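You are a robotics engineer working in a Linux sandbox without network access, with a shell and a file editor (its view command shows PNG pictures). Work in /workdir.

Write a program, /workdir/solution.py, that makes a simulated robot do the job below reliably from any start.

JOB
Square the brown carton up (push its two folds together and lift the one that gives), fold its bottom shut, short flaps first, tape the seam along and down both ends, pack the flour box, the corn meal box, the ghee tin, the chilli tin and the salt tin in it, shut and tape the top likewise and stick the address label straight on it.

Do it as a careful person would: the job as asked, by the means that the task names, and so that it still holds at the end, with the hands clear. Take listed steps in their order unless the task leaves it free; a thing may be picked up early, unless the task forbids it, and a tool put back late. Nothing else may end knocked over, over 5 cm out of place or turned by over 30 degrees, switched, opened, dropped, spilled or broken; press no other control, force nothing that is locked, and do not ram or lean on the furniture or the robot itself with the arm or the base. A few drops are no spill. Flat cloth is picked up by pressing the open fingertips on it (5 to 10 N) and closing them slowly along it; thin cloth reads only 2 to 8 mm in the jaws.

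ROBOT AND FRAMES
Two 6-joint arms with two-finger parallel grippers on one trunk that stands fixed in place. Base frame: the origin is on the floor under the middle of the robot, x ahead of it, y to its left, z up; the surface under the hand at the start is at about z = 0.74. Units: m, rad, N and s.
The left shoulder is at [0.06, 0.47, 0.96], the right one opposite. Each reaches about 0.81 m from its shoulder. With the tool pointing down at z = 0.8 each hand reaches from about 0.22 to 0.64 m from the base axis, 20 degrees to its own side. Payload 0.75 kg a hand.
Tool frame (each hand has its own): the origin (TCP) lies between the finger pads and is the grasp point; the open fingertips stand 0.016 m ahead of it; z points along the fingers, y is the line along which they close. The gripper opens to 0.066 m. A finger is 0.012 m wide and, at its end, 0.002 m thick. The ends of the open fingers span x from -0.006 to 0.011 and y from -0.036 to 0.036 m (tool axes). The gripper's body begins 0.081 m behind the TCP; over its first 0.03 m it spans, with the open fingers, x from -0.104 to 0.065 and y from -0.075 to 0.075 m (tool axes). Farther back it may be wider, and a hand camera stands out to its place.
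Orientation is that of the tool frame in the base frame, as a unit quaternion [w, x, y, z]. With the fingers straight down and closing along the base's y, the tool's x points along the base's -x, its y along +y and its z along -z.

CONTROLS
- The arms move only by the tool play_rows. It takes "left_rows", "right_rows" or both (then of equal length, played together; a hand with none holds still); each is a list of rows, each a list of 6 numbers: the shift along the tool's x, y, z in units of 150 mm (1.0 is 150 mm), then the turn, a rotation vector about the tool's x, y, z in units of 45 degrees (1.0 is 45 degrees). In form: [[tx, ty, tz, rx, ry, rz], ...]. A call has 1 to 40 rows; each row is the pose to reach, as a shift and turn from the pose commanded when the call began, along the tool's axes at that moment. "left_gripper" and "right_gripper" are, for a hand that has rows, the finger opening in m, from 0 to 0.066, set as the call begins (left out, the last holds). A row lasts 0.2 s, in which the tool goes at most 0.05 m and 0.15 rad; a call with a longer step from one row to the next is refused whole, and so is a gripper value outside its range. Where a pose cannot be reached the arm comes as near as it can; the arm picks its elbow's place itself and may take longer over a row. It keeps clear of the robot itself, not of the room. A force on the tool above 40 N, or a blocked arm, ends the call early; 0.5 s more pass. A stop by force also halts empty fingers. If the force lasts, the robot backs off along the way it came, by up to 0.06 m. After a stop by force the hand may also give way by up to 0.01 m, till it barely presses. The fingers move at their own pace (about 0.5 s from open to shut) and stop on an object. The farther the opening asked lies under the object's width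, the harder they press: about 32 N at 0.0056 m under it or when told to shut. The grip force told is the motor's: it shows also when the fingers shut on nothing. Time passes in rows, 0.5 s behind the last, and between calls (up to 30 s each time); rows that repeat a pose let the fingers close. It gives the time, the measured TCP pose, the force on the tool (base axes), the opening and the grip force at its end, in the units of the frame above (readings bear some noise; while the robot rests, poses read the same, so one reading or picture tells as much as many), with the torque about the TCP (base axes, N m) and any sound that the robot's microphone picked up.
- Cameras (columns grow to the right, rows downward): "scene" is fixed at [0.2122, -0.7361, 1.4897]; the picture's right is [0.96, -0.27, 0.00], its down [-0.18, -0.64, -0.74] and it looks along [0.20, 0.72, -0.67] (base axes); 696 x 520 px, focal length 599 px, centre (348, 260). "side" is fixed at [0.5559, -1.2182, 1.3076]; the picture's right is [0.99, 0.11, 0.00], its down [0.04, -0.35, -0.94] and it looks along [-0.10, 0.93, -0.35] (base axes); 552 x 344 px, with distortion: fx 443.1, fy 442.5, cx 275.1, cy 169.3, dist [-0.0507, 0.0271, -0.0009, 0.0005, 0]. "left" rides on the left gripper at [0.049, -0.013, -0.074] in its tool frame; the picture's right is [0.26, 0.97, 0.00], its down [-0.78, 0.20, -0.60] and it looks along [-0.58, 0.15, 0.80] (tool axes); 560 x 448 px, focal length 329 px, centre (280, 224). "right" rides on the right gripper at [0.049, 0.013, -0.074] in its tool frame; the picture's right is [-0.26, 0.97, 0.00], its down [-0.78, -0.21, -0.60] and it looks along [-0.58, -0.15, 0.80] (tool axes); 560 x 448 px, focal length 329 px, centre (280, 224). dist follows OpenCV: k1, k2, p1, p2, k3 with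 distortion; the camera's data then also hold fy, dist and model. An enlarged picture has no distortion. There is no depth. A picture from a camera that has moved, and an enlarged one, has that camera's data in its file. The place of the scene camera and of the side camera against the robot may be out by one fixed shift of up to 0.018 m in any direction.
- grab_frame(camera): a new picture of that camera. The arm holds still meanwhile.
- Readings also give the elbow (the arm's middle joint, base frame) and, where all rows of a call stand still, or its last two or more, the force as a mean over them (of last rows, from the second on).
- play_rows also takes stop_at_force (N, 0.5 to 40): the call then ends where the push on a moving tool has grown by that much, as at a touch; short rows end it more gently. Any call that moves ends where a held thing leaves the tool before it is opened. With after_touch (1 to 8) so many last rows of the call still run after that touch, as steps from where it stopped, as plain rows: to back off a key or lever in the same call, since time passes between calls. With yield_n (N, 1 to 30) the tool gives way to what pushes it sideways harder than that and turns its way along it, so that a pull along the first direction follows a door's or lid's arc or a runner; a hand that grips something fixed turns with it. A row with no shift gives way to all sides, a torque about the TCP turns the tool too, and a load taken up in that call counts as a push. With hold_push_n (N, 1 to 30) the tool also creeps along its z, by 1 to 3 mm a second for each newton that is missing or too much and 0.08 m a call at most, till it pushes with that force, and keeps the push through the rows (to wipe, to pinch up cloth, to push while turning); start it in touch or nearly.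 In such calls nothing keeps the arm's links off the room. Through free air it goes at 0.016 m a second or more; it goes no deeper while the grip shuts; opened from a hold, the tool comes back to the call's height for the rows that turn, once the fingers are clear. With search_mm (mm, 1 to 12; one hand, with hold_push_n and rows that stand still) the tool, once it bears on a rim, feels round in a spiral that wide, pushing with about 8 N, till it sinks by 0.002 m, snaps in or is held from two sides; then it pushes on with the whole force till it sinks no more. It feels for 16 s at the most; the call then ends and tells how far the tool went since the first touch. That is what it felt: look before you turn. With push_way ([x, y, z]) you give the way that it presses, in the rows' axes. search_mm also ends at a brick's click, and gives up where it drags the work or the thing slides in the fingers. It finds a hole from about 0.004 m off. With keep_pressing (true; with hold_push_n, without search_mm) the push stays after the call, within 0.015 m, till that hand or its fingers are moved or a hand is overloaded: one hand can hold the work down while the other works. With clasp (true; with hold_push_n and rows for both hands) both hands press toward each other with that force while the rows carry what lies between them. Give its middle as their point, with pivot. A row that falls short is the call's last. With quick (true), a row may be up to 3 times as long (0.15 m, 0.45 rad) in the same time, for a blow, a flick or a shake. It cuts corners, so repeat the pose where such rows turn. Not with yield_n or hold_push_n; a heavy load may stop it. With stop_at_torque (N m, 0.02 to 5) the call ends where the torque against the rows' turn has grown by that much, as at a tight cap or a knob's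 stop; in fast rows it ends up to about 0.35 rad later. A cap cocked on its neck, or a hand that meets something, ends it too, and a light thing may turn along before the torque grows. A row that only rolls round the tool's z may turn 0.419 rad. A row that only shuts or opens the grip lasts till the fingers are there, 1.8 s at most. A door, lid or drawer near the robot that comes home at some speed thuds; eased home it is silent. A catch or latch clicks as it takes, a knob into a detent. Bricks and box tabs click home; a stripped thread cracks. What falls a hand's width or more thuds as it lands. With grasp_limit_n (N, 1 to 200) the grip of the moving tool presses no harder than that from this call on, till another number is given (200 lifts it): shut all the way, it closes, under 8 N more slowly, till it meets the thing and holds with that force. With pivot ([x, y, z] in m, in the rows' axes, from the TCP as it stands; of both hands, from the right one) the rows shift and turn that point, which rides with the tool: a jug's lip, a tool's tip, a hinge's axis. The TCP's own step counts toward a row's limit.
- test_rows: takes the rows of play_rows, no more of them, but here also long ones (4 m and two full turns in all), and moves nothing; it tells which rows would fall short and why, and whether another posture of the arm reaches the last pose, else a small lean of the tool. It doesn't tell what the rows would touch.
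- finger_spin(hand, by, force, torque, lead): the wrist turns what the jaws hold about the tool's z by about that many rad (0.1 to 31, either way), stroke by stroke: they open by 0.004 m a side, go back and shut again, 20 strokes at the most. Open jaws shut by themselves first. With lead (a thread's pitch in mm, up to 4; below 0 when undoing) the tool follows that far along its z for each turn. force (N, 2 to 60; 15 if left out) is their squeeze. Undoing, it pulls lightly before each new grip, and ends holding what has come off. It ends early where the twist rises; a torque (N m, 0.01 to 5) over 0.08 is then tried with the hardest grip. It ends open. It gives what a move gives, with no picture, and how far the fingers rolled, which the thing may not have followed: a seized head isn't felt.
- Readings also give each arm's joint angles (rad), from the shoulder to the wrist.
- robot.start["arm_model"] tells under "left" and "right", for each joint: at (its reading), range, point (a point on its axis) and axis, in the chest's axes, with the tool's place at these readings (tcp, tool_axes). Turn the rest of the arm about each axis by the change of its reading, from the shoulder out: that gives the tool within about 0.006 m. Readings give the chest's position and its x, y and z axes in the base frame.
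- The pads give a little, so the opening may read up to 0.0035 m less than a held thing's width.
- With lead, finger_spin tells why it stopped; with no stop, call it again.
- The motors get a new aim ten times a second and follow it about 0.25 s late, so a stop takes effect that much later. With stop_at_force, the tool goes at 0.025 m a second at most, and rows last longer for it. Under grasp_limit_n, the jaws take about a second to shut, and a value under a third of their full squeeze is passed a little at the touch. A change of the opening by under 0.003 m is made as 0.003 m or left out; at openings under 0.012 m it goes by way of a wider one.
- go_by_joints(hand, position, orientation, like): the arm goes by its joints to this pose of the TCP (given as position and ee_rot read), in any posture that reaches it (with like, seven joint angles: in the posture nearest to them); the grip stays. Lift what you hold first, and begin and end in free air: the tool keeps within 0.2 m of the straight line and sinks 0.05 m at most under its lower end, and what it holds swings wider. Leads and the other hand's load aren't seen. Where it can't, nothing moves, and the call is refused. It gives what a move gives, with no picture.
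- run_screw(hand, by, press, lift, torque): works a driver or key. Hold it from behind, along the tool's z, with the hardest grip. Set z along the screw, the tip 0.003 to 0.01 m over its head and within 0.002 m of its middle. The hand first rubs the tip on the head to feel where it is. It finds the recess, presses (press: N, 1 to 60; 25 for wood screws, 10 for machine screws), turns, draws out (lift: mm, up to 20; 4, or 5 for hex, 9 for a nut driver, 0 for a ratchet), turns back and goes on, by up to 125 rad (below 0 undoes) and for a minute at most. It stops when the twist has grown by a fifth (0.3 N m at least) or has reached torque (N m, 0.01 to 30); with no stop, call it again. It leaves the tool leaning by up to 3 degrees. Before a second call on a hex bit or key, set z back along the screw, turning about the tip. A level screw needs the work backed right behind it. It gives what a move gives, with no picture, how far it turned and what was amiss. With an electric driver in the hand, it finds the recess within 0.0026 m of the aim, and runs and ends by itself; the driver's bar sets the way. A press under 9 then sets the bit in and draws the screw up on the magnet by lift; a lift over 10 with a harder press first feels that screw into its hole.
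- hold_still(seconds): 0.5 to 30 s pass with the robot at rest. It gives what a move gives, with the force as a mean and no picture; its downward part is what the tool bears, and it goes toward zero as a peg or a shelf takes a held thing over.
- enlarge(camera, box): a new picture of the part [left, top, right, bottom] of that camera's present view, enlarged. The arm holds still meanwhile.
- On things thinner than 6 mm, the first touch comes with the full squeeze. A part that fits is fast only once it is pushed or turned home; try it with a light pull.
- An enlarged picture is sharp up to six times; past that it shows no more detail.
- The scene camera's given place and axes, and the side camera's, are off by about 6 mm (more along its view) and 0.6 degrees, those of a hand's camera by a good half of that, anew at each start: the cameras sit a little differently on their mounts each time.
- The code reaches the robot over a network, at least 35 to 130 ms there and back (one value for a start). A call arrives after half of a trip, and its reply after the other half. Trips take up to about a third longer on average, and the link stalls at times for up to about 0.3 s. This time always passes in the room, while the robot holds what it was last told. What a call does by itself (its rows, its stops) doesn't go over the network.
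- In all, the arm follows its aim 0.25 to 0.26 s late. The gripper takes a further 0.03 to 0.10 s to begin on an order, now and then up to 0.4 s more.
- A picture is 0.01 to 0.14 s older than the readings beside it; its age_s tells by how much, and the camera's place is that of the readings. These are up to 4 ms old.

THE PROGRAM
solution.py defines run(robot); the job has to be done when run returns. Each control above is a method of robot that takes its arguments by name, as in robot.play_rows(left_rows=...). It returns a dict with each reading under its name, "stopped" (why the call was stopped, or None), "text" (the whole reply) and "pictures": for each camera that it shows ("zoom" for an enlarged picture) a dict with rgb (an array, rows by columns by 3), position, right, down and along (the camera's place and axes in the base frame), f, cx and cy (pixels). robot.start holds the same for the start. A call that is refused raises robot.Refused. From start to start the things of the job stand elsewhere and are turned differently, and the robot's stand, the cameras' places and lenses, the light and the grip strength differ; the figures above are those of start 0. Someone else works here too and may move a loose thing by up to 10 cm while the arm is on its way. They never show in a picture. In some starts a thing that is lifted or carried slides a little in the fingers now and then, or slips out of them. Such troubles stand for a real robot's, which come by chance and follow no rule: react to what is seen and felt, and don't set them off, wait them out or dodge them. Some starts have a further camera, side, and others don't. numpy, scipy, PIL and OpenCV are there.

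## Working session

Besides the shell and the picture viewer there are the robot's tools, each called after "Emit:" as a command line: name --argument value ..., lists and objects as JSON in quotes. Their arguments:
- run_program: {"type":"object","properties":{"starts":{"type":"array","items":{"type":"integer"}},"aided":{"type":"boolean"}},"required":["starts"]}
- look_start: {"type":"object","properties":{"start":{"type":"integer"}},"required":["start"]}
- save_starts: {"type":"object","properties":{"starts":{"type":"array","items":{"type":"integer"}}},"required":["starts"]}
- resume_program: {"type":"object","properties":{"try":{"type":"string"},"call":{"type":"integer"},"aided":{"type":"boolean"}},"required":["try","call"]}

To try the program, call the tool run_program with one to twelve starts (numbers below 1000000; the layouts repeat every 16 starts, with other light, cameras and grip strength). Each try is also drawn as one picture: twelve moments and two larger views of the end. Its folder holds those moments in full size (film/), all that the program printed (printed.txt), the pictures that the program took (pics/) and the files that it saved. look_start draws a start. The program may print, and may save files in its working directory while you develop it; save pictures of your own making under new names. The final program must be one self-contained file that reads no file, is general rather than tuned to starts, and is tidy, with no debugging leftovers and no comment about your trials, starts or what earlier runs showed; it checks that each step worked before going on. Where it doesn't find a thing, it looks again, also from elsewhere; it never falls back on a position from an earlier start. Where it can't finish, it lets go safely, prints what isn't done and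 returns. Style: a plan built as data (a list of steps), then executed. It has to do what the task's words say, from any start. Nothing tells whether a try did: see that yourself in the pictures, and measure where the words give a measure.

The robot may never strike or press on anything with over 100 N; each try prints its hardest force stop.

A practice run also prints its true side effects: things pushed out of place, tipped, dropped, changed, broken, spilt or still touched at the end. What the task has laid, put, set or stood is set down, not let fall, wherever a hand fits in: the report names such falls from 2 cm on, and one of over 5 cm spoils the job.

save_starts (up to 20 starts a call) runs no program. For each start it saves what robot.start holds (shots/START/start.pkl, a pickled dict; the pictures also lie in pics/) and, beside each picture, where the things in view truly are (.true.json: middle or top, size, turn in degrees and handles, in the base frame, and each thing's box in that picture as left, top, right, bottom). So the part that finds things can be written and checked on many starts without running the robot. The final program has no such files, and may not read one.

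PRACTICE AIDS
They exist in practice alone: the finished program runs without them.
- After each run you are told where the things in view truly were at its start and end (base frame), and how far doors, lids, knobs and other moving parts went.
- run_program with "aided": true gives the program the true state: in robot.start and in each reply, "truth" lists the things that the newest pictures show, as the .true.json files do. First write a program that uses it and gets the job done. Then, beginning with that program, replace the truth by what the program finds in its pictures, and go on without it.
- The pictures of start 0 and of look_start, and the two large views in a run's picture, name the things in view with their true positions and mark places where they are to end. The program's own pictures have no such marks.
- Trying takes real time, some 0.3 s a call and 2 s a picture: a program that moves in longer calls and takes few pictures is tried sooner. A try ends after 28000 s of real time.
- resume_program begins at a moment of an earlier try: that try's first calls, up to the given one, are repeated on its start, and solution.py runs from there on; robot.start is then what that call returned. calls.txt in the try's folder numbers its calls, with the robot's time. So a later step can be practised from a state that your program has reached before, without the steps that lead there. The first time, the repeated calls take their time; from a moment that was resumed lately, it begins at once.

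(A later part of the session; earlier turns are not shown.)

```bash
cd /workdir/dev && cat poses.py j2.py plan.py
```

```text
# ---------------------------------------------------------------- where the hands go on the carton
#
# The flat carton's frame has x toward the fold that gives. The box's frame stands on the table, with x along the
# seam toward its near end and y toward the right arm. Flap angles are in degrees from upright, inward.

HIGH, LOW = 0.1788, 0.105
ROLLER = np.array([0.141, -0.050, 0.0])


def at_fold(side, inward, z, lean):
    """A hand against the left (1) or the right (-1) fold of the flat carton."""
    out = -side * X
    return tip((0.185 - inward) * out + z * UP, axes(slant(lean, -out), x=out))


def on_long_flap(lean):
    """The left hand pinching the long flap on its side while the bottom is up."""
    return tip([0, -0.0768, HIGH + 0.045], axes(slant(lean, -X), y=-Y))


def by_flap(out, top, angle, radius, off):
    """The point at radius from a flap's hinge and off its outer face; out is the way that its wall faces."""
    t, short = rad(angle), abs(out[0]) > 0.5
    hinge = (top - 0.006) * UP + LONG / 2 * out if short else (top - 0.0025) * UP + SHORT / 2 * out
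    return hinge + radius * (math.cos(t) * UP - math.sin(t) * out) + off * (math.sin(t) * UP + math.cos(t) * out)


def outward(kind, side):
    return side * X if kind == "short" else -side * Y


def bottom_flap(kind, side, angle, off=0.005):
    """A hand on the outside of a bottom flap."""
    out = outward(kind, side)
    if kind == "short":
        R = axes(slant(np.interp(angle, [0, 60, 90, 130], [35, 30, 15, 8]), -out), y=X)
        return tip(by_flap(out, HIGH, angle, np.interp(angle, [0, 90, 130], [0.06, 0.047, 0.04]), off), R)
    return tip(by_flap(out, HIGH, angle, np.interp(angle, [30, 90], [0.064, 0.05]), off), axes(slant(50, -out), x=out))


def top_hand(kind, side, angle):
    """How a hand is turned, and how far it keeps aside, at a top flap."""
    out = outward(kind, side)
    if kind == "long":
        return axes(slant(np.interp(angle, [-12, 20, 70], [0, 20, 28]), -out), x=out), 0.032 * side * X
    if side > 0:
        return axes(slant(np.interp(angle, [-12, 10, 120], [5, 25, 15]), -X), x=-Y), -0.01 * Y
    return axes(unit(slant(22, -Y) + 0.1 * X), x=Y), -0.01 * Y


def top_flap(kind, side, angle, off=0.005):
    """A hand on the outside of a top flap."""
    out, (R, aside) = outward(kind, side), top_hand(kind, side, angle)
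    if angle > 0:
        return tip(by_flap(out, LOW, angle, np.interp(angle, [30, 90], [0.062, 0.05 if kind == "long" else 0.045]), off) + aside, R)
    return tip(by_flap(out, LOW, angle, FLAP, 0) - 0.016 * UP + (off + 0.003) * out + aside, R)


def inside_flap(kind, side, angle, off=0.004):
    """A hand on the inside of a top flap."""
    out, (R, aside) = outward(kind, side), top_hand(kind, side, 20)
    if kind == "long":
        R, aside = axes(slant(28, -out), x=out), 0 * X
        off += max(0, 0.017 * math.tan(rad(28 + angle)))
    return tip(by_flap(out, LOW, angle, np.interp(-angle, [90, 125], [0.06, 0.055]), -off) + aside, R)


def over_seam(top, z, s=0.035):
    """The left hand astride the seam, on both long flaps."""
    return tip([s, 0, top + z], axes(slant(20, -X), x=X))


def beside_seam(top, z):
    """The left hand on its own side of the lid, out of the gun's way."""
    return tip([0, -0.05, top + z], axes(slant(48, Y), x=-Y))


def at_wall(side, away):
    """A hand that lies level against a long wall while the bottom is up."""
    T = tip([0, -side * (0.0786 + away), 0], axes(slant(87, side * Y), x=-UP))
    return shifted(swung(T, np.zeros(3), Y, rad(45)), [0.035, 0, 0.145])


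def on_gun(lean, x):
    """The right hand on the handle, in the frame of the gun: x toward the roller, z through the roll's hub."""
    return tip([x, -0.0167, -0.026], axes(slant(lean, X), y=-Y))


def gun_at(top, s, z, pitch, yaw=0, aside=0):
    """The gun with its roller at s along the seam and z over the lid, its handle pitched toward the near end."""
    R = rotm(UP, rad(yaw)) @ rotm(Y, rad(pitch)) @ np.column_stack([-UP, -X, Y])
    return pose(np.array([s, aside, top + z]) - R @ ROLLER, R)


def both_hands(poses):
    return poses(1), poses(-1)


def lying(shear):
    """The box's frame, in that of the open tube, such that its upper wall is where the tube's is."""
    R = np.column_stack([-X, -UP, -Y])
    return pose([0.075 * math.sin(shear), 0, 1.5 * BOARD + SHORT * math.cos(shear)] - R @ [0, -0.0768, 0.1275], R)


SAGGED = on_gun(46, -0.038)
SQUARING = Work([at_fold(1, -0.012, 0.003, 14), at_fold(1, 0.14, 0.016, 48), shifted(lying(0) @ on_long_flap(55), 0.07 * X)],
                [at_fold(-1, -0.012, 0.003, 24), at_fold(-1, -0.012, 0.09, 24), at_fold(-1, 0.0, 0.16, 36)], rim_points(0.36, 0.26), 0.085)
SHUTTING = Work(*both_hands(lambda side: [bottom_flap("short", side, a) for a in (0, 90, 150)] + [on_long_flap(55)] * (side > 0)),
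                rim_points(0.22, 0.17), 0.09)
TAPING = Work([bottom_flap("long", 1, 90), over_seam(HIGH, 0.06), beside_seam(LOW, 0), at_wall(1, 0.035)],
              [bottom_flap("long", -1, 90), at_wall(-1, 0.035)]
              + [gun_at(top, *way) @ SAGGED for top in (HIGH, LOW)
                 for way in ((-0.14, -0.04, -4), (-0.122, -0.01, -4), (-0.118, 0.022, 15), (0.122, -0.03, 58, 13, -0.013))],
              np.vstack([rim_points(0.217, 0.157), [-0.2, 0, 0.15]]), 0.055)


# ---------------------------------------------------------------- squaring the carton up

def make_room(job):
    """Choose where each part of the job is done, and set aside the goods that stand in the way."""
    F, sites = job.box, job.sites
    sites["squaring"] = F if ready_to_square(job) else site(job, SQUARING, range(-110, -69, 10), F)
    sites["taping"] = site(job, TAPING, range(135, 171, 5), level([job.near + 0.14, 0.02, TABLE], rad(153)))
    sites["shutting"] = site(job, SHUTTING, [90], sites["taping"])
    sites["packing"] = sites["taping"]
    taken = np.vstack([at(C, SQUARING.outline) for C in sliding_way(job, F, sites["squaring"])]
                      + [at(sites["squaring"], hand_points(SQUARING.left)), at(sites["shutting"], rim_points(0.26, 0.3))])
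    box = at(sites["packing"], rim_points(0.33, 0.27))
    in_the_way = lambda name: (clearance(taken, discs(job, [name])) < 0.015
                               or np.linalg.norm(box - job.spots[name][:3, 3], axis=1).min() < 0.09)
    for name in sorted(filter(in_the_way, GOODS), key=lambda name: -job.spots[name][1, 3]):
        set_aside(job, name, taken[taken[:, 2] < TABLE + 0.06], box)
        job.box = None
    if job.box is None:
        job.box = F
        measure_flat(job)


def ready_to_square(job):
    return suits(job, SQUARING, job.box) and abs(wrap(yaw_of(job.box) + math.pi / 2)) < rad(27)


def sliding_way(job, F, goal):
    """Frames from F to goal on which the flat carton stays off the table's far part."""
    way = [blend(F, goal, s) for s in np.linspace(0, 1, 9)]
    return [shifted(C, min(0, job.far + 0.003 - at(C, FLAT)[..., 0].max()) * X) for C in way]


def slide_flat(job):
    """Slide and turn the flat carton, with both hands pressing on it, to where it can be squared up."""
    for _ in range(6):
        F, goal = job.box, job.sites["squaring"]
        if ready_to_square(job):
            return
        turn = np.clip(wrap(yaw_of(goal) - yaw_of(F)), -1.2, 1.2)
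        way = sliding_way(job, F, level(goal[:3, 3], yaw_of(F) + turn))
        across = F[:3, :3].T @ heading(math.pi / 2 - turn / 2)
        hand = lambda arm, C, z=0.0: tip(at(C, 0.1 * arm.side * across) + (0.008 + z) * UP, axes(slant(14, -arm.side * Y), x=-X))
        for arm in job.arms:
            job.ready(arm, [hand(arm, F, 0.13)] + [hand(arm, C) for C in way])
        job.move({arm: hand(arm, F, 0.025) for arm in job.arms}, grips={job.L: 0, job.R: 0})
        job.settle(*job.arms)
        job.move({arm: hand(arm, F) for arm in job.arms}, pushes={arm: -6 * UP for arm in job.arms}, step=0.01)
        drag = {arm: 2.5 * unit(hand(arm, way[-1])[:3, 3] - hand(arm, way[-2])[:3, 3] + 1e-6) - 6 * UP for arm in job.arms}
        job.move({arm: [hand(arm, C) for C in way[1:]] for arm in job.arms}, pushes=drag, step=0.012, rest=1)
        brief("slid")  #D
        job.move({arm: hand(arm, way[-1], 0.015) for arm in job.arms}, step=0.008)
        job.move({arm: hand(arm, way[-1], 0.15) for arm in job.arms}, grips={job.L: 0.066, job.R: 0.066})
        job.box = way[-1]
        measure_flat(job)
    if margins(job, SQUARING, [job.box]).min() < -0.012:
        raise Trouble("the flat carton could not be slid to a clear place")


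def lift_fold(job):
    """Push the folds together, lift the one that gives and lead it up till the walls stand. Returns whether they do."""
    L, R, F = job.L, job.R, job.box
    ex = F[:3, 0]
    left = lambda inward, z=0.003, lean=14: F @ at_fold(1, inward, z, lean)
    right = lambda inward, z=0.003, lean=24: F @ at_fold(-1, inward, z, lean)
    squeeze = lambda force: {L: force * ex, R: -force * ex}
    follows = lambda a: 0.1425 * (1 - math.cos(rad(min(a, 90)))) * np.interp(a, [25, 60], [0, 1])
    behind = lambda a: left(follows(a), np.interp(a, [25, 35, 88], [0.004, 0.008, 0.016]), np.interp(a, [35, 88], [14, 48]))
    under = lambda a: right(SHORT * (1 - math.cos(rad(a))) + 0.002 - follows(a),
                            SHORT * math.sin(rad(a)) - np.interp(a, [25, 90], [0.004, 0.02]), np.interp(a, [25, 70], [24, 36]))
    job.ready(L, [left(-0.012, 0.12), left(0), behind(90)])
    job.ready(R, [right(-0.012, 0.12), right(0), under(90), F @ astride(94), F @ astride(137)])
    job.move({L: left(-0.012, 0.02), R: right(-0.012, 0.02)}, grips={L: 0.04, R: 0.04})
    job.settle(L, R)
    job.move({L: left(-0.012), R: right(-0.012)}, step=0.01)
    job.move({L: left(0), R: right(0)}, pushes={L: 5 * ex, R: -5 * ex - 2 * UP}, step=0.008)
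    brief("touch")  #D
    z = 0.012
    for force in (9, 11, 13, 15, 18):
        z += np.clip(TABLE + 0.024 - R.tips[2], 0, 0.012)
        job.move({L: left(0), R: right(0.185 - at(inv(F), R.tips)[0], z)}, pushes=squeeze(force), step=0.008)
        brief(f"f{force} z={mm(R.tips[2] - TABLE)} span={mm((R.tips - L.tips) @ ex)}")  #D
        if R.tips[2] > TABLE + 0.018 or (R.tips - L.tips) @ ex < 0.345:
            break
    for angles, force in (([25], 10), ([35, 45], 5), ([58, 70, 80, 92], 4)):
        if job.last["stopped"] or (R.lag - L.lag) @ ex > 0.028:
            return False
        job.move({L: [behind(a) for a in angles], R: [under(a) for a in angles]}, pushes=squeeze(force), step=0.01)
        brief(f"to{angles[-1]} span={mm((R.tips - L.tips) @ ex)}")  #D
    return not job.last["stopped"]


def straddling(lower, toward, lean):
    """The right hand, open by 0.05, with one fingertip at lower and the other toward from it."""
    u, z = unit(toward), slant(lean, -X)
    return tip(lower + 0.025 * u, axes(z - u * (z @ u), y=u))


def astride(angle):
    """The right hand astride the lifted fold, one finger on either wall, with the short walls at this angle."""
    a, lean = rad(angle), np.interp(angle, [100, 150], [36, 15])
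    d = math.cos(a) * X + math.sin(a) * UP
    corner = np.array([0.1725 + BOARD * math.sin(a), 0.02, 2 * BOARD + 0.004]) + SHORT * d
    return straddling(corner - 0.05 * math.sin(rad(lean)) / math.sin(a) * d, slant(90 + lean, -X), lean)


def break_in(job):
    """Lead the lifted fold on past square and hold it there, so that the walls stay standing."""
    L, R, F = job.L, job.R, job.box
    ex = F[:3, 0]
    lower = at(inv(F) @ R.aim, [0, 0, TIP]) + 0.02 * Y
    job.move({R: [F @ straddling(lower, u, 36) for u in ([0.05, -1, 0.3], [0, -1, 1], [-0.5, -0.5, 0.75], [-0.75, 0, 0.68])]},
             grips={R: 0.05}, pushes={R: -4 * ex}, step=0.008, turn=0.08)
    job.move({R: F @ astride(94)}, pushes={R: -4 * ex - 8 * UP}, rest=1)
    brief("press")  #D
    job.move({L: [shifted(L.aim, -0.03 * ex + 0.04 * UP), shifted(L.aim, -0.14 * ex + 0.2 * UP)]})
    job.move({R: [F @ astride(a) for a in np.linspace(94, 137, 6)]}, pushes={R: 2.2 * ex - 6 * UP}, step=0.008)
    brief("over")  #D
    job.wait(8)
    job.move({R: [F @ astride(a) for a in np.linspace(137, 94, 6)]}, pushes={R: -3 * UP}, step=0.008)
    job.move({R: [shifted(R.aim, 0.04 * ex + 0.012 * UP), shifted(R.aim, 0.06 * ex + 0.09 * UP)]}, step=0.012)
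    brief("free")  #D


def tube(values):
    return placed(carton([0] * 4, [0] * 4, values[3], LYING))(values)


def square_up(job):
    for _ in range(4):
        slide_flat(job)
        F = job.box
        lifted = lift_fold(job)
        if lifted:
            break_in(job)
        else:
            for arm in job.arms:
                arm.rebase()
            job.move({arm: [shifted(arm.aim, 0.02 * UP - 0.01 * arm.side * F[:3, 0]), shifted(arm.aim, 0.2 * UP)] for arm in job.arms})
        job.move({}, grips={job.L: 0.066, job.R: 0.066})
        guess = values_of(shifted(F, 0.08 * F[:3, 0])) + [0.2] if lifted else values_of(F) + [rad(88)]
        job.shear = measure(job, tube, guess, [0.03, 0.03, 0.15, 0.4], 0.15 * lifted)[3]
        state("tube")  #D
        if abs(job.shear) < rad(28):
            return
    raise Trouble("the carton would not square up")


# ---------------------------------------------------------------- turning and moving the box

def tumbling(E, goal, middle):
    """Frames on which the box turns about its middle from E to goal, just off the table."""
    corners = slab([0, 0, middle], [0.217, 0.157, 2 * middle])
    way = [blend(E @ pose(middle * UP), goal @ pose(middle * UP), s) @ pose(-middle * UP) for s in np.linspace(0, 1, 7)]
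    return [shifted(C, (TABLE + 0.018 - at(C, corners)[:, 2].min()) * UP) for C in way] + [goal]


def carry_by_flap(job, arm, H, way):
    """Pinch a flap, with the tool at H in the box's frame, and lead the box through the frames of way."""
    poses = [C @ H for C in way]
    job.ready(arm, [shifted(backed(poses[0], 0.075), 0.06 * UP), backed(poses[0], 0.07)] + poses)
    job.move({arm: backed(poses[0], 0.065)}, grips={arm: 0.055})
    job.settle(arm)
    job.move({arm: poses[0]}, step=0.015)
    job.move({}, grips={arm: 0}, rest=3, grasp_limit_n=200)
    brief("pinch", arm.name[0].upper())  #D
    held = 0.0006 < arm.gap < 0.007 and not job.move({arm: poses[1:-1]}, step=0.015, turn=0.08)
    brief("over", arm.name[0].upper())  #D
    if held:
        job.move({arm: poses[-1]}, step=0.008, rest=1)
        brief("down", arm.name[0].upper())  #D
    job.move({}, grips={arm: 0.035}, rest=2)
    job.move({arm: [backed(arm.aim, 0.07), shifted(backed(arm.aim, 0.08), 0.04 * UP)]}, step=0.02)
    job.move({}, grips={arm: 0.066})
    return held


def bottom_up(values):
    """The box on its top flaps: x, y, yaw, the angles of the bottom's long flaps and of its short ones, and shear."""
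    left, right, short, shear = values[3:]
    return placed(carton([left, short, right, short], [0] * 4, shear))(values)


def measure_bottom_up(job, B, long, short):
    """Find the box near B with its bottom flaps near these angles. Returns the angles of the long ones."""
    x = measure(job, bottom_up, values_of(B) + [rad(long), rad(long), rad(short), 0], [0.03, 0.03, 0.15, 0.2, 0.2, 0.05, 0.1], 0.25)
    check_box(job)  #D
    return np.degrees(x[3:5])


def stand_up(job):
    """Stand the tube on its top flaps, so that its bottom is up."""
    for _ in range(3):
        E, goal = job.box @ lying(job.shear), job.sites["shutting"]
        job.park(job.R)
        if carry_by_flap(job, job.L, on_long_flap(55), [E] + tumbling(E, goal, 0.1275)):
            measure_bottom_up(job, goal, 0, 0)
            return
        job.shear = measure(job, tube, values_of(job.box) + [job.shear], [0.03, 0.03, 0.15, 0.4], 0.15)[3]
    raise Trouble("the carton could not be stood up")


def shift_open_box(job, name, work, short):
    """Carry the box, bottom up, by a long flap to the site of this name unless it is near enough."""
    goal = job.sites[name]
    for _ in range(3):
        B = job.box
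        if abs(wrap(yaw_of(B) - yaw_of(goal))) < rad(9) and (suits(job, work, B) or apart(B, goal)[0] < 0.008):
            return
        way = [B] + [shifted(blend(B, goal, s), 0.012 * UP) for s in np.linspace(0, 1, 5)] + [goal]
        measure_bottom_up(job, goal if carry_by_flap(job, job.L, on_long_flap(35), way) else B, 0, short)
    if margins(job, work, [job.box]).min() < -0.015:
        raise Trouble("the box could not be brought to a good place")


# ---------------------------------------------------------------- flaps

def follow(job, arms, stages, place, normal, force=None):
    """Lead hands through stages (angle, more force), each pushing along its normal with what it takes to keep up."""
    force = force or {arm: 0.0 for arm in arms}
    for angle, more in stages:
        n = {arm: normal(arm, angle) for arm in arms}
        if job.move({arm: place(arm, angle) for arm in arms}, pushes={arm: (force[arm] + more) * n[arm] for arm in arms}, step=0.012):
            raise Trouble("a hand was stopped at a flap")
        for arm in arms:
            force[arm] = np.clip(force[arm] + more + 0.8 * (arm.lag @ n[arm]) / arm.give(n[arm]), 0, 14)
        state(f"{angle} " + " ".join(f"{force[arm]:.1f} {mm(arm.lag)}" for arm in arms)) if VERBOSE or (angle, more) == stages[-1] else 0  #D
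    return force


def inward(B, kind):
    """The way to push a flap shut, by hand and angle."""
    return lambda arm, a: B[:3, :3] @ -(math.cos(rad(max(a, 0))) * outward(kind, arm.side) + math.sin(rad(max(a, 0))) * UP)


FOLDING = [(0, 1), (8, 4), (16, 1), (25, 0), (35, 0), (48, 0), (62, 0), (76, 0), (90, 0)]


def fold_bottom(job, kind, beyond, hold):
    """Fold a pair of the bottom's flaps in and on through the angles beyond, and hold them there for some seconds."""
    B, arms = job.box, job.arms
    place = lambda arm, angle, off=0.005: B @ bottom_flap(kind, arm.side, angle, off)
    for arm in arms:
        job.ready(arm, [shifted(place(arm, 0, 0.035), 0.05 * UP)] + [place(arm, a) for a in [0, 45, 90] + beyond])
    job.move({arm: place(arm, 0, 0.03) for arm in arms}, grips={arm: 0.05 * (kind == "long") for arm in arms})
    job.settle(*arms)
    follow(job, arms, FOLDING + [(a, 0) for a in beyond], place, inward(B, kind))
    job.wait(hold)
    back = [(120, 0.005), (90, 0.005), (80, 0.03)] if kind == "short" else [(60, 0.005), (30, 0.02), (10, 0.035)]
    job.move({arm: [place(arm, *way) for way in back] for arm in arms}, step=0.02)
    job.move({arm: shifted(arm.aim, (TABLE + 0.29 - arm.tips[2]) * UP) for arm in arms})
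    job.move({}, grips={arm: 0.066 for arm in arms})
    state("off")  #D


def fold_bottom_short(job):
    shift_open_box(job, "shutting", SHUTTING, 0)
    fold_bottom(job, "short", [105, 120, 135, 150], 10)
    measure_bottom_up(job, job.box, 0, 88)


def fold_bottom_long(job):
    shift_open_box(job, "taping", TAPING, 88)
    fold_bottom(job, "long", [90], 6)
    measure_bottom_up(job, job.box, 48, 88)

PLAN = [
    ("find the carton", calibrate),
    ("find the other things", survey),
    ("make room", make_room),
    ("square the carton up", square_up),
    ("stand it bottom up", stand_up),
    ("fold the bottom's short flaps", fold_bottom_short),
    ("fold the bottom's long flaps", fold_bottom_long),
]
```

```bash
cd /workdir/dev && cat vis.py
```

```text
# ---------------------------------------------------------------- pictures

def ramp(v, low, high):
    return np.clip((v - low) / (high - low), 0, 1)


class View:
    """A picture, its colours measured against grey, and its camera."""

    def __init__(self, picture, arm=None):
        self.rgb, self.arm = picture["rgb"], arm
        self.camera = camera_pose(picture)
        self.f, self.centre = picture["f"], np.array([picture["cx"], picture["cy"]])
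        if arm is not None:
            self.reading, self.q, self.mount = arm.reading, arm.q, inv(arm.reading) @ self.camera
            self.camera = self.placed(arm.offset, arm.lens)
        smooth = cv2.GaussianBlur(self.rgb.astype(np.float32), (0, 0), 0.8)
        r, g, b = np.moveaxis(np.log(smooth + 8), 2, 0)
        light, warm, green = smooth.mean(2), r - b, g - (r + b) / 2
        grey = (np.abs(warm - 0.03) < 0.2) & (np.abs(green) < 0.08) & (light > 70) & (light < 240)
        usual = [np.median(v[grey]) for v in (light, warm, green)] if grey.sum() > 500 else [130.0, 0.0, 0.0]
        self.light, self.warm, self.green = light / usual[0], warm - usual[1], green - usual[2]
        dark = (self.light < 0.55) & (np.abs(self.warm) < 0.17) & (np.abs(self.green) < 0.08) | (smooth.max(2) < 0.38 * usual[0])
        self.hidden = cv2.dilate(cv2.morphologyEx(dark.astype(np.uint8), cv2.MORPH_OPEN, np.ones((7, 7))), np.ones((7, 7)))

    def placed(self, offset, lens):
        """The pose of a hand's camera if the joints' readings and its mount are out by so much."""
        return self.arm.corrected(self.reading, self.q, offset) @ twist(lens) @ self.mount

    def colour(self, name):
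        """How much (0 to 1) each pixel has of this colour."""
        w, g = self.warm, self.green
        if name == "brown":
            return ramp(w, 0.12, 0.42) * ramp(g + 0.06 * w, -0.06, -0.02) * ramp(0.25 * w - g, -0.05, -0.01)
        if name == "orange":
            return ramp(w, 0.66, 0.9) * ramp(g, -0.08, -0.03) * ramp(0.26 * w - g, -0.02, 0.03)
        if name == "red":
            return ramp(w, 0.15, 0.55) * ramp(-g - 0.15 * w, -0.02, 0.04)
        if name == "yellow":
            return ramp(w, 0.3, 0.9) * ramp(g - 0.25 * w, -0.02, 0.03)
        if name == "blue":
            return ramp(-w, 0.12, 0.45) * ramp(-g, -0.25, -0.15)
        if name == "green":
            return ramp(g - 1.2 * np.maximum(w, 0), 0.1, 0.3)
        coarse = cv2.resize(self.light, None, fx=0.125, fy=0.125, interpolation=cv2.INTER_AREA)
        n = 1 + 2 * math.ceil(0.006 * self.f / max(self.camera[2, 3] - TABLE - 0.06, 0.1))
        filled = cv2.morphologyEx(coarse, cv2.MORPH_CLOSE, np.ones((5, 5)))
        around = cv2.dilate(cv2.morphologyEx(filled, cv2.MORPH_OPEN, cv2.getStructuringElement(cv2.MORPH_ELLIPSE, (n, n))), np.ones((5, 5)))
        around = cv2.resize(np.maximum(around, 0.9), self.light.shape[::-1])
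        return ramp(self.light / around, 1.0, 1.3) * ramp(-np.hypot(w, g), -0.35, -0.25)

    def pixels(self, points, camera=None):
        p = at(inv(self.camera if camera is None else camera), points)
        return self.centre + self.f * p[..., :2] / np.maximum(p[..., 2:], 0.02)

    def ground(self, pixels, z):
        """Where the rays through these pixels meet the height z."""
        u = (np.asarray(pixels, float) - self.centre) / self.f
        d = np.concatenate([u, np.ones_like(u[..., :1])], -1) @ self.camera[:3, :3].T
        return self.camera[:3, 3] + d * (z - self.camera[2, 3]) / np.minimum(d[..., 2:], -1e-3)

    def sample(self, image, pixels, outside=0.0):
        u = np.asarray(pixels, np.float32)
        values = map_coordinates(image, [u[..., 1].ravel(), u[..., 0].ravel()], np.float32, order=1, cval=outside)
        return values.reshape(u.shape[:-1])

    def cover(self, solids, shrink=1, camera=None):
        """The picture of convex solids, and the pixels of their corners."""
        image = np.zeros([n // shrink for n in self.rgb.shape[:2]], np.uint8)
        u = self.pixels(np.concatenate(solids), camera)
        fixed = np.round(np.clip((u + 0.5) / shrink - 0.5, -4000, 4000) * 8).astype(np.int32)
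        for corners in np.split(fixed, np.cumsum([len(solid) for solid in solids])[:-1]):
            cv2.fillConvexPoly(image, cv2.convexHull(corners), 1, shift=3)
        return image, u

    def outline(self, solids, camera=None, spacing=5):
        """Points along the outline of convex solids: the two corners that each lies between, its share, its normal."""
        cover, u = self.cover(solids, 1, camera)
        rims, first = [], 0
        for solid in solids:
            hull = first + cv2.convexHull(u[first:first + len(solid)].astype(np.float32), returnPoints=False)[:, 0]
            rims += zip(hull, np.roll(hull, -1))
            first += len(solid)
        rows = []
        for i, j in rims:
            length = np.linalg.norm(u[j] - u[i])
            n = min(200, int(length / spacing + 0.7))
            rows += [(i, j, (k + 0.5) / n, (u[j, 1] - u[i, 1]) / length, (u[i, 0] - u[j, 0]) / length) for k in range(n)]
        rows = np.array(rows).reshape(-1, 5)
        i, j, t, normal = rows[:, 0].astype(int), rows[:, 1].astype(int), rows[:, 2:3], rows[:, 3:]
        p = u[i] * (1 - t) + u[j] * t
        free = sum(self.sample(cover, p + d * normal, 1) for d in (1.8, 4.5)) < 0.5
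        free &= self.sample(cover, p - 3 * normal) > 0.5
        return i[free], j[free], t[free], normal[free]

    def edges(self, mask, points, normals, reach):
        """How far along each normal the mask ends, how sharply, and whether that place can be seen."""
        d = np.arange(-reach - 3, reach + 4)
        line = points[:, None] + d[:, None] * normals[:, None]
        profile, blind = self.sample(mask, line), self.sample(self.hidden, line, 1) > 0
        part = lambda v, k: v[:, 3 + k:v.shape[1] - 3 + k]
        fall = sum(w * (part(profile, -k) - part(profile, k)) for k, w in ((1, 0.4), (2, 0.35), (3, 0.25)))
        fall[part(blind, 0) | part(blind, 2) | part(blind, -2)] = 0
        best = np.argmax(fall * (1 - 0.4 * (d[3:-3] / reach) ** 2), 1)
        a, b, c = (fall[np.arange(len(best)), np.clip(best + k, 0, 2 * reach)] for k in (-1, 0, 1))
        fine = np.clip(0.5 * (a - c) / np.minimum(a - 2 * b + c, -1e-3), -0.5, 0.5)
        return best - reach + fine, b, ~blind[:, reach + 3]


def fit(shape, guess, doubt, views, masks, reaches=(14, 10, 7, 5, 4, 4), cameras=None, start=None):
    """Adjust the values of a shape till its outline lies on the masks' edges; doubt is how far each may be from guess.

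    Returns the values, the share of the visible outline that lies on an edge, and the number of such points."""
    guess, doubt = np.array(guess, float), np.array(doubt, float)
    cameras = cameras or (lambda values: [view.camera for view in views])
    x = guess if start is None else np.array(start, float)
    for reach in reaches:
        solids, places = shape(x), cameras(x)
        varied = [(np.concatenate(shape(x + d)), cameras(x + d)) for d in 1e-3 * np.diag(doubt)]
        slopes, offsets, weights, visible = [], [], [], 0
        for k, (view, mask) in enumerate(zip(views, masks)):
            i, j, t, normal = view.outline(solids, places[k])
            u = np.array([view.pixels(corners, moved[k]) for corners, moved in [(np.concatenate(solids), places)] + varied])
            p = u[:, i] * (1 - t) + u[:, j] * t
            offset, sharpness, seen = view.edges(mask, p[0], normal, reach)
            slopes.append(1e3 * ((p[1:] - p[0]) * normal).sum(2).T)
            offsets.append(offset)
            weights.append(ramp(sharpness, 0.15, 0.45))
            visible += seen.sum()
        J, offset, weight = np.concatenate(slopes), np.concatenate(offsets), np.concatenate(weights)
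        step = np.zeros(len(x))
        for width in (reach, 0.6 * reach, 0.4 * reach):
            w = weight / (1 + ((offset - J @ step) / width) ** 2) ** 2 / (0.75 * reach) ** 2
            step = np.linalg.solve(J.T @ (J * w[:, None]) + np.eye(len(x)), J.T @ (w * offset) - (x - guess) / doubt)
        x = x + step * doubt
    good = int(((np.abs(offset - J @ step) < 2.2) & (weight > 0.3)).sum())
    return x, good / max(visible, 1), good


def search(shape, seeds, strides, views, masks, keep=3):
    """The values, starting from the best few seeds, at which a shape covers most of the masks and least of the rest."""
    gains = [cv2.resize((2 * mask - 1) * (1 - view.hidden), None, fx=0.25, fy=0.25, interpolation=cv2.INTER_AREA)
             for view, mask in zip(views, masks)]

    def score(x):
        solids = shape(x)
        return sum(float(gain[view.cover(solids, 4)[0] > 0].sum()) for view, gain in zip(views, gains))

    found = []
    for best, x in sorted(((score(x), tuple(x)) for x in np.array(seeds, float)), reverse=True)[:keep]:
        steps = np.diag(strides)[np.nonzero(strides)]
        for scale in (1, 1, 0.5, 0.25):
            for _ in range(12):
                nearby = max((score(x + d), tuple(x + d)) for d in scale * np.vstack([steps, -steps]))
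                if nearby[0] <= best:
                    break
                best, x = nearby
        found.append((best, x))
    return [np.array(x) for _, x in sorted(found, reverse=True)]


def blobs(views, masks, z, size):
    """Where patches of the masks, about size across, lie if they are at the height z."""
    places = []
    for view, mask in zip(views, masks):
        solid = cv2.morphologyEx((mask > 0.5).astype(np.uint8), cv2.MORPH_CLOSE, np.ones((5, 5)))
        _, _, stats, middles = cv2.connectedComponentsWithStats(solid)
        for area, p in zip(stats[1:, 4], view.ground(middles[1:], z)):
            across = math.sqrt(area) * np.linalg.norm(p - view.camera[:3, 3]) / view.f
            if 0.35 * size < across < 3 * size and 0.1 < p[0] < 0.9 and abs(p[1]) < 0.85:
                places.append(p[:2])
    return places


# ---------------------------------------------------------------- shapes

LONG, SHORT, FLAP, BOARD, INSET = 0.21, 0.15, 0.077, 0.0036, 0.002
HINGE = {"long": 0.0505, "short": 0.0465}
CUBE = np.array([[i, j, k] for i in (0, 1) for j in (0, 1) for k in (0, 1)], float)
LYING = np.column_stack([X, UP, -Y])


def block(corner, *sides):
    return corner + CUBE @ np.array(sides)


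def slab(middle, size):
    return np.asarray(middle) + (CUBE - 0.5) * size


def drum(x, y, radius, low, high, corners=20):
    return np.array([[x, y, z] + radius * heading(a) for a in np.arange(corners) * 2 * math.pi / corners for z in (low, high)])


def carton(upper, lower, shear=0.0, stance=np.eye(3)):
    """The boards of the carton as it rests on the table.

    upper and lower are the flaps' angles, inward, at the walls toward -y, +x, +y and -x; shear leans the short walls."""
    across = SHORT * heading(math.pi / 2 - shear)
    posts = np.array([0 * X, LONG * X, LONG * X + across, across]) - (LONG * X + across) / 2
    boards = []
    for k, kind in enumerate(("long", "short") * 2):
        a, side = posts[k], posts[(k + 1) % 4] - posts[k]
        u, h = unit(side), HINGE[kind]
        out = np.array([u[1], -u[0], 0])
        boards.append(block(a - h * UP, side, BOARD * out, 2 * h * UP))
        for way, angle in ((UP, upper[k]), (-UP, lower[k])):
            c, s = math.cos(angle), math.sin(angle)
            n = c * out + s * way
            boards.append(block(a + INSET * u + h * way + BOARD / 2 * (out - n), side - 2 * INSET * u, BOARD * n, FLAP * (c * way - s * out)))
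    boards = np.array(boards) @ stance.T
    return boards - boards[..., 2].min() * UP


def placed(solids):
    """The shape of solids that stand on the table at x, y and yaw."""
    return lambda v: [at(level([v[0], v[1], TABLE], v[2]), solid) for solid in solids]


FLAT = carton([0] * 4, [0] * 4, rad(88), LYING)
GUN_RED = [slab([-0.0893, -0.0167, 0], [0.1285, 0.021, 0.03]), drum(0.0353, 0.0100, 0.037, 0.024, 0.0255)]
Thing = collections.namedtuple("Thing", "colour solids size turns")
THINGS = {
    "flour box": Thing("blue", [slab([0, 0, 0.021], [0.10, 0.054, 0.042])], (0.10, 0.054, 0.042), range(0, 180, 30)),
    "corn meal box": Thing("yellow", [slab([0, 0, 0.021], [0.10, 0.054, 0.042])], (0.10, 0.054, 0.042), range(0, 180, 30)),
    "ghee tin": Thing("green", [drum(0, 0, 0.0245, 0.041, 0.042)], (0.054, 0.054, 0.042), [0]),
    "chilli tin": Thing("red", [drum(0, 0, 0.0205, 0.035, 0.036)], (0.046, 0.046, 0.036), [0]),
    "salt tin": Thing("white", [drum(0, 0, 0.0215, 0.035, 0.036)], (0.046, 0.046, 0.036), [0]),
    "tape gun": Thing("red", [solid + 0.029 * UP for solid in GUN_RED], (0.307, 0.075, 0.058), range(0, 360, 20)),
    "label": Thing("white", [slab([0, 0, 0.075], [0.114, 0.076, 0.0004])], (0.114, 0.076, 0.075), range(-90, 90, 30)),
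}


def seen_as(name, view):
    """The view and the mask in which a thing shows; the label's feeder is dark but hides nothing."""
    if name == "label":
        view = copy.copy(view)
        view.hidden = 0 * view.hidden
    return view, view.colour(THINGS[name].colour)


def track(name, view, F):
    """The frame of a thing that is thought to be at F, or None if it isn't there."""
    thing, (view, mask) = THINGS[name], seen_as(name, view)
    shape = placed([solid + (F[2, 3] - TABLE) * UP for solid in thing.solids])
    doubt = [0.01, 0.01, 0.05 if len(thing.turns) > 1 else 1e-3]
    x, share, n = fit(shape, [*F[:2, 3], yaw_of(F)], doubt, [view], [mask], (24, 16, 10, 7, 5, 5))
    log("      track", name, mm(x[:2] - F[:2, 3]), round(deg(x[2] - yaw_of(F)), 1), round(share, 2), n, "view", view.n)  #D
    return level([*x[:2], F[2, 3]], x[2]) if share > 0.55 and n > 15 else None


def find(name, views, allowed):
    """The frame of a thing, at a place that is allowed, from the view that shows it best; or None."""
    thing = THINGS[name]
    shape, turning, found = placed(thing.solids), len(thing.turns) > 1, []
    for view, mask in (seen_as(name, view) for view in views):
        seeds = [[*p, rad(a)] for p in blobs([view], [mask], TABLE + thing.size[2], thing.size[1]) if allowed(p) for a in thing.turns]
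        for guess in search(shape, seeds, [0.012, 0.012, 0.15 * turning], [view], [mask], 5):
            x, share, n = fit(shape, guess, [0.02, 0.02, 0.2 if turning else 1e-3], [view], [mask], (8, 6, 4, 4, 3))
            whole = n / max(len(view.outline(shape(x), None)[0]), 1)
            u = (view.pixels(np.concatenate(shape(x))) - view.centre) / view.centre
            if share > 0.7 and whole > 0.6 and n > 12 and np.abs(u).max() < 1.02 and allowed(x[:2]):
                found.append((whole - 0.3 * np.linalg.norm(u.mean(0)), tuple(x)))
    return level([*max(found)[1][:2], TABLE], max(found)[1][2]) if found else None


def table_edge(views, out, span, along, unseen):
    """How far along out the table reaches: the longest straight step in colour within span, or unseen if none shows."""
    ds = np.arange(*span, 0.003)
    grid = ds[:, None, None] * out + np.arange(*along, 0.01)[:, None] * np.abs(np.cross(out, UP)) + TABLE * UP
    steps = np.zeros(len(ds))
    for view in views:
        u = view.pixels(grid)
        grey = (np.hypot(view.warm, view.green) < 0.12) & (view.light > 0.6) & (view.hidden == 0)
        light, warm, table = (view.sample(v, u, np.nan) for v in (np.log(view.light + 0.05), view.warm, grey.astype(np.float32)))
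        change = np.nan_to_num(np.hypot(light[4:] - light[:-4], 2 * (warm[4:] - warm[:-4])) * table[:-4])
        steps[2:-2] += (ramp(change, 0.08, 0.25) * (np.nan_to_num(warm[4:]) < 0.42)).sum(1)
    log("   edge", ds[np.argmax(steps)], steps.max(), np.median(steps))  #D
    return ds[np.argmax(steps)] if steps.max() > 40 + 5 * np.median(steps) else unseen
```

```bash
cd /workdir/dev && cat dbg.py dry.py dryhook.py p1.py off.py vt.py
```

```text
# ---------------------------------------------------------------- development aids
import builtins, traceback, pickle, json, time, glob
np.set_printoptions(precision=3, suppress=True, linewidth=200)
VERBOSE = False
_logf, TRUTH, COUNT, JOB = [], {}, [0], []
def log(*a, **k):
    if not _logf: _logf.append(open("log.txt", "w"))
    builtins.print(*a, file=_logf[0], flush=True, **k)
def mm(v):
    return str(np.round(np.asarray(v) * 1000).astype(int).tolist()).replace(", ", ",")
def true(name):
    return TRUTH.get(name, (0, None))[1]
def fresh():
    return {n: t for n, (c, t) in TRUTH.items() if c == COUNT[0]}
def state(tag=""):
    out = []
    for n, t in fresh().items():
        if n == "brown carton": out.append(f"C{mm(t['centre'])} y{t['yaw']:.0f} t{t['tilt']}")
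        elif "carton" in n and "now" in t:
            w = n.split()[2:]
            if w[0] in ("back", "right") and w[1] == "wall": continue
            out.append((w[0][0].upper() + ("" if w[1] == "wall" else w[1][0])) + f"={t['now']:.0f}")
    log("   ", tag, " ".join(sorted(out)))
def brief(tag="", arms="LR", st=True):
    job = JOB[0]
    s = str(tag)
    for a in [getattr(job, c) for c in arms]:
        s += f" {a.name[0].upper()} lag={mm(a.lag)} g={a.gap*1000:.1f}"
    state(s) if st else log("   ", s)
def check_flat(job):
    c = true("brown carton")
    if c: log("   flat off by", mm(job.box[:2, 3] - (np.array(c["centre"]) + 0.075 * heading(rad(c["yaw"])))[:2]), round(deg(wrap(yaw_of(job.box) - rad(c["yaw"]))), 1))
def true_box():
    cs, ys = [], []
    for n, t in fresh().items():
        if "carton" in n and "flap" in n and abs(t["axis"][2]) < 0.3:
            p, a = np.array(t["pivot"]), unit(t["axis"]); short = "left" in n or "right" in n
            inward = np.cross(a, UP if p[2] > (0.79 if JOB[0].upright else 0.866) else -UP)
            cs.append(p + (0.105 if short else 0.075) * inward)
            if not short: ys.append(math.atan2(a[1], a[0]))
    if "brown carton" in fresh(): ys = [rad(true("brown carton")["yaw"])]
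    return level([*np.mean(cs, 0)[:2], TABLE], ys[0]) if cs and ys else None
FIXED = {}
def snap(cam, p=None, r=0.2):
    robot = JOB[0].robot
    if p is None: return robot.grab_frame(camera=cam)
    if cam not in FIXED: FIXED[cam] = robot.start.get("pictures", {}).get(cam) or robot.grab_frame(camera=cam)["pictures"][cam]
    P = FIXED[cam]; d = np.asarray(p) - P["position"]; z = d @ P["along"]
    u = P["cx"] + P["f"] * (d @ P["right"]) / z, P["cy"] + P["f"] * (d @ P["down"]) / z; k = P["f"] * r / z
    H, W = P["rgb"].shape[:2]
    robot.enlarge(camera=cam, box=[int(v) for v in (max(0, u[0] - k * W / H), max(0, u[1] - k), min(W, u[0] + k * W / H), min(H, u[1] + k))])
def both(p, r=0.2):
    snap("scene", p, r); snap("side", p, r)
class Proxy:
    def __init__(s, robot):
        s.r, s.start, s.Refused = robot, robot.start, robot.Refused; s.note(robot.start)
    def note(s, r):
        for t in r.get("truth") or []: TRUTH[t["name"]] = (COUNT[0], t)
        if r.get("heard"): log("      heard", r["heard"], r.get("clock"))
        if r.get("stopped"): log("      STOPPED", r["stopped"][:110], r.get("clock"))
        for k in r:
            if k not in ("stopped", "text", "clock", "truth", "pictures", "chest position", "chest axes", "arm_model", "heard", "taken") and not k.startswith(("left_", "right_", "stop")) and "joints allow" not in k and "times" not in k:
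                log("      NOTE", k, str(r[k])[:150])
    def __getattr__(s, name):
        def call(**k):
            r = getattr(s.r, name)(**k); COUNT[0] += 1; s.note(r); return r
        return call
def run(robot):
    first, stop = globals().get("FIRST", 0), globals().get("STOP", 99)
    proxy = Proxy(robot)
    if globals().get("RESUME"):
        f = open(glob.glob(f"/workdir/runs/{RESUME}*/states.pkl")[0], "rb"); S = []
        while True:
            try: S.append(pickle.load(f))
            except EOFError: break
        first, clock, COUNT[0], arms, d, old = min(S, key=lambda s: abs(s[1] - robot.start["clock"]))
        log("resumed at step", first, clock, robot.start["clock"])
        for n, v in old.items(): TRUTH.setdefault(n, v)
        job = Job.__new__(Job); job.__dict__.update(d); job.robot = proxy
        job.L, job.R = job.arms = tuple(Arm.__new__(Arm) for _ in arms)
        for a, v in zip(job.arms, arms): a.__dict__.update(v)
        job.took(robot.start)
    else:
        job = Job(proxy)
    JOB.append(job)
    if hasattr(robot, "dry"): robot.bot = job; dry_hook(job); first = FIRST
    out, shots = open("states.pkl", "wb"), open("views.pkl", "wb")
    pickle.dump([a.__dict__ for a in job.arms], shots); nview = [0]
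    plain = Job.view
    def view(s, arm):
        v = plain(s, arm)
        pickle.dump(dict(n=nview[0], step=now[0], arm=arm.name, rgb=cv2.imencode(".png", v.rgb)[1].tobytes(), f=v.f, centre=v.centre, reading=v.reading, q=v.q, mount=v.mount, gap=arm.gap,
                         offset=arm.offset, lens=arm.lens, truth={n: t for n, (c, t) in TRUTH.items()}, fresh=list(fresh())), shots); shots.flush()
        v.n = nview[0]; nview[0] += 1
        return v
    Job.view = view; now = [0]
    try:
        for i, (name, action, *args) in enumerate(PLAN):
            if i < first: continue
            pickle.dump((i, job.last["clock"], COUNT[0], [a.__dict__ for a in job.arms], {k: v for k, v in job.__dict__.items() if k not in ("robot", "L", "R", "arms", "last")}, TRUTH), out); out.flush()
            log(f"== {i} {name} (call {COUNT[0]}, {job.last['clock']:.0f} s, view {nview[0]})"); now[0] = i
            if i > stop: break
            action(job, *args)
        if "after" in globals(): after(job)
    except Exception:
        log(traceback.format_exc()[-900:]); builtins.print("EXC", traceback.format_exc()[-200:])
def check_spot(job, name):
    t = true({"tape gun": "red tape gun", "label": "address label"}.get(name, name)); F = job.spots[name]
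    if t: log("   spot", name, mm(F[:2, 3]), "off", mm(F[:2, 3] - t["centre"][:2]), "" if "tin" in name else round(deg(wrap(yaw_of(F) - rad(t["yaw"]) - (name != "tape gun") * math.pi / 2, math.pi)), 1))
def check_box(job):
    B = true_box()
    if B is not None: log("   box off by", mm(job.box[:2, 3] - B[:2, 3]), round(deg(wrap(yaw_of(job.box) - yaw_of(B), math.pi)), 1))
    state()
"""dry.py START... : runs /workdir/solution.py on a stand-in robot that only follows its aims"""
import sys, pickle, glob, json, os, numpy as np
from scipy.spatial.transform import Rotation
class Fake:
    class Refused(Exception): pass
    def __init__(s, k):
        s.start = pickle.load(open(f'/workdir/shots/{k}/start.pkl', 'rb')); T = {}
        for f in glob.glob(f'/workdir/shots/{k}/pics/*.true.json'):
            for t in json.load(open(f))['things']: T[t['name']] = t
        s.start['truth'] = list(T.values()); s.r = dict(s.start); s.n = s.pics = s.rows = 0; s.dry = True; s.k = k
    def reply(s, **more):
        s.n += 1; r = dict(s.r); r.update(stopped=None, text='', heard=None, pictures={}); r['clock'] = s.r['clock'] + 0.7
        for a in s.bot.arms:
            q, miss = a.ik(a.aim, a.q_aim)
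            if miss > 1e-3: print('DRY: unreachable', a.name, round(miss, 3), np.round(a.aim[:3, 3], 3), np.round(q, 2))
            T = a.fk(q)[0]; x, y, z, w = Rotation.from_matrix(T[:3, :3]).as_quat()
            r[a.name + '_position'] = T[:3, 3].tolist(); r[a.name + '_ee_rot'] = [w, x, y, z]; r[a.name + '_joint angles'] = list(q[:2]) + [0] + list(q[2:])
        r.update(more); s.r = r; return r
    def play_rows(s, **k):
        more = {}
        for n in ('left', 'right'):
            if n + '_rows' in k:
                R = np.array([[0] * 6] + k[n + '_rows']); assert 1 < len(R) <= 41
                assert np.linalg.norm(np.diff(R[:, :3], axis=0), axis=1).max() * 0.15 <= 0.05
                Q = Rotation.from_rotvec(R[:, 3:] * np.pi / 4); assert (Q[:-1].inv() * Q[1:]).magnitude().max() <= 0.15
                rows = len(R) - 1
            if n + '_gripper' in k: assert 0 <= k[n + '_gripper'] <= 0.066, k[n + '_gripper']; more[n + '_finger_gap'] = max(k[n + '_gripper'], 0.002)
        s.rows += rows; s.r['clock'] += 0.2 * rows
        return s.reply(**more)
    def hold_still(s, seconds): return s.reply()
    def test_rows(s, **k): return s.reply()
    def grab_frame(s, camera): s.pics += 1; return dict(pictures={camera: s.start['pictures'][camera]}, truth=s.start['truth'], stopped=None, text='')
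    def enlarge(s, camera, box): s.pics += 1; return dict(pictures={'zoom': s.start['pictures'][camera]}, truth=s.start['truth'], stopped=None, text='')
os.makedirs('/tmp/dry', exist_ok=True); os.chdir('/tmp/dry')
for k in sys.argv[1:]:
    G = {'__name__': 'solution'}; exec(compile(open('/workdir/solution.py').read() + open('/workdir/dev/dryhook.py').read(), 'solution.py', 'exec'), G)
    f = Fake(int(k)); G['run'](f); L = open('log.txt').read(); print(f'start {k}: {f.n} calls, {f.r["clock"]:.0f} s', [l[8:] for l in L.splitlines() if 'aside' in l], [l for l in L.splitlines() if l.startswith('==')][-1][:30])

def dry_hook(job):
    """stand-ins for everything that needs the real world"""
    G = globals()
    EDGE=[.27,.261,.175,.22,.28,.27,.22,.165,.18,.27,.18,.335,.228,.255,.318,.273]
    GUN={0:(.53,-.24,0),1:(.478,-.258,2),2:(.384,-.151,10),3:(.424,-.199,0),4:(.47,-.2,10),5:(.51,-.235,10),6:(.40,-.21,20),7:(.40,-.27,5),8:(.506,-.183,-1),9:(.51,-.24,15),10:(.47,-.25,0),11:(.6,-.18,3),12:(.515,-.269,-1),13:(.48,-.25,15),14:(.534,-.151,10),15:(.463,-.239,16)}
    i = job.robot.r.k
    c = true('brown carton') or dict(centre=[.376,.085],yaw=-91); y = rad(c['yaw'])
    job.box = level([*(np.array(c['centre'][:2])+0.075*heading(y)[:2]),TABLE],y); job.near=max(EDGE[i],0.17); job.far=max(job.near+0.36,at(job.box,FLAT)[...,0].max()); job.left=0.62
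    for n in GOODS:
        t = true(n) or dict(centre=[0.45,0.45],yaw=0); job.spots[n] = level([*t['centre'][:2],TABLE],rad(t['yaw']+90))
    g=GUN[i]; job.spots['tape gun']=level([*g[:2],TABLE],rad(g[2])); t=true('address label'); job.spots['label']=level([*t['centre'][:2],TABLE],rad(t['yaw']+90))
    job.park(); G['FIRST'] = 2
    G['find'] = lambda name, views, allowed: job.spots[name] if views else None
    G['track'] = lambda name, view, F: F
    G['holds'] = lambda *a: True
    for k in ('check_flat', 'check_spot', 'check_box', 'state', 'brief'): G[k] = lambda *a, **k: 0
    G['fit'] = lambda shape, guess, *a, **k: (np.array(guess, float), 1.0, 100)
    G['cardboard'] = lambda v: v
    class V:
        n = 0; rgb = np.zeros((2, 2, 3), np.uint8); f = centre = reading = q = mount = 0
    Job.view = lambda s, arm: V()
exec(open('/workdir/dev/vt.py').read()); use('j0','j1','poses')
def log(*a): print(*a,end='')
EDGE=[.27,.261,.175,.22,.28,.27,.22,.165,.18,.27,.18,.335,.228,.255,.318,.273]
GUN={0:(.53,-.24,0),1:(.478,-.258,2),2:(.384,-.151,10),3:(.424,-.199,0),4:(.47,-.2,10),5:(.51,-.235,10),6:(.40,-.21,20),7:(.40,-.27,5),8:(.506,-.183,-1),9:(.51,-.24,15),10:(.47,-.25,0),11:(.6,-.18,3),12:(.515,-.269,-1),13:(.48,-.25,15),14:(.534,-.151,10),15:(.463,-.239,16)}
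def fake(i):
    st=pickle.load(open(f'/workdir/shots/{i}/start.pkl','rb')); T={}
    for f in glob.glob(f'/workdir/shots/{i}/pics/*.true.json'):
        for t in json.load(open(f))['things']: T[t['name']]=t
    class R: start=st
    j=Job(R); c=T.get('brown carton',dict(centre=[.376,.085],yaw=-91)); y=rad(c['yaw'])
    j.box=level([*(np.array(c['centre'][:2])+0.075*heading(y)[:2]),TABLE],y); j.near=EDGE[i]; j.far=max(j.near+0.36,at(j.box,FLAT)[...,0].max())
    g=GUN[i]; j.spots['tape gun']=level([*g[:2],TABLE],rad(g[2])); t=T['address label']; j.spots['label']=level([*t['centre'][:2],TABLE],rad(t['yaw']+90))
    return j
if __name__=='__main__':
  for i in range(16):
    j=fake(i); print(i, mm(j.box[:2,3]), round(deg(yaw_of(j.box))), mm(margins(j,SQUARING,[j.box])[:,0]),end='')
    F=site(j,SQUARING,range(-110,-69,10),j.box); B=site(j,TAPING,range(135,171,5),level([j.near+0.14,0.02,TABLE],rad(153))); site(j,SHUTTING,[90],B); print()
import pickle
exec(open('/workdir/dev/core.py').read())
np.set_printoptions(precision=2, suppress=True, linewidth=200)
st=pickle.load(open('/workdir/shots/8/start.pkl','rb'))
L,R=Arm('left',st),Arm('right',st)
def allik(a,T):
    out=[]
    for q3 in (-2.5,-1.2,0,1.2,2.5):
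        for q4 in (-1,1):
            for q5 in (-2,0,2):
                q0=a.q.copy(); q0[2:]=1.3,q3,q4,q5
                q,e=a.ik(T,q0,80)
                if e<1e-3 and not any(np.abs(q-o).max()<0.05 for o in out): out.append(q)
    return out
import pickle, glob, json, sys, time
for f in ('core', 'vis'): exec(open(f'/workdir/dev/{f}.py').read())
def use(*fs):
    for f in fs: exec(open(f'/workdir/dev/{f}.py').read(), globals())
np.set_printoptions(precision=3, suppress=True, linewidth=200)
def mm(v): return str(np.round(np.asarray(v) * 1000).astype(int).tolist()).replace(', ', ',')
def log(*a, **k): pass
def runs(p): return sorted(glob.glob(f'/workdir/runs/{p}*'), key=lambda d: (d.split('_')[0], int(d.split('start')[1])))
def views(d, pick=lambda r: True):
    if '/' not in d: d = runs(d)[0]
    f = open(d + '/views.pkl', 'rb'); arms = {}
    for v in pickle.load(f):
        a = Arm.__new__(Arm); a.__dict__.update(v); arms[a.name] = a
    out = []
    while True:
        try: r = pickle.load(f)
        except EOFError: break
        if not pick(r): continue
        a = arms[r['arm']]; a.reading, a.q, a.offset, a.lens, a.gap = r['reading'], r['q'], r['offset'], r['lens'], r['gap']
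        a.T = a.corrected(a.reading, a.q, a.offset)
        C = r['reading'] @ r['mount']
        v = View(dict(rgb=cv2.imdecode(np.frombuffer(r['rgb'], np.uint8), 1), f=r['f'], cx=r['centre'][0], cy=r['centre'][1], position=C[:3, 3], right=C[:3, 0], down=C[:3, 1], along=C[:3, 2]), a)
        v.n, v.step, v.truth, v.fresh, v.T = r['n'], r['step'], r['truth'], r['fresh'], a.T; out.append(v)
    return out
def draw(view, solids, col=(0, 255, 0), im=None, k=1):
    im = cv2.resize(view.rgb, None, fx=k, fy=k, interpolation=cv2.INTER_CUBIC) if im is None else im
    u = view.pixels(np.concatenate(solids)); i, j, t, n = view.outline(solids, None, 3)
    for p in u[i] * (1 - t) + u[j] * t: cv2.circle(im, tuple(np.round(((p + 0.5) * k - 0.5) * 4).astype(int).tolist()), 2, col, -1, cv2.LINE_AA, 2)
    return im
def crop(view, im, p, r, size=200, k=1):
    u = (view.pixels(np.asarray(p)) + 0.5) * k - 0.5; s = size / (2 * k * r * view.f / np.linalg.norm(p - view.camera[:3, 3]))
    return cv2.warpAffine(im, np.array([[s, 0, size / 2 - s * u[0]], [0, s, size / 2 - s * u[1]]]), (size, size), flags=cv2.INTER_CUBIC)
def sheet(ims, cols, s=1.0, f='/tmp/m.png'):
    ims = [cv2.resize(i if i.dtype == np.uint8 else (np.clip(i, 0, 1) * 255).astype(np.uint8), None, fx=s, fy=s, interpolation=cv2.INTER_AREA) for i in ims]
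    H, W = max(i.shape[0] for i in ims), max(i.shape[1] for i in ims)
    M = np.zeros((H * ((len(ims) + cols - 1) // cols), W * min(cols, len(ims)), 3), np.uint8)
    for k, im in enumerate(ims): M[k // cols * H:k // cols * H + im.shape[0], k % cols * W:k % cols * W + im.shape[1]] = im if im.ndim == 3 else im[..., None]
    cv2.imwrite(f, M[:, :, ::-1])
```

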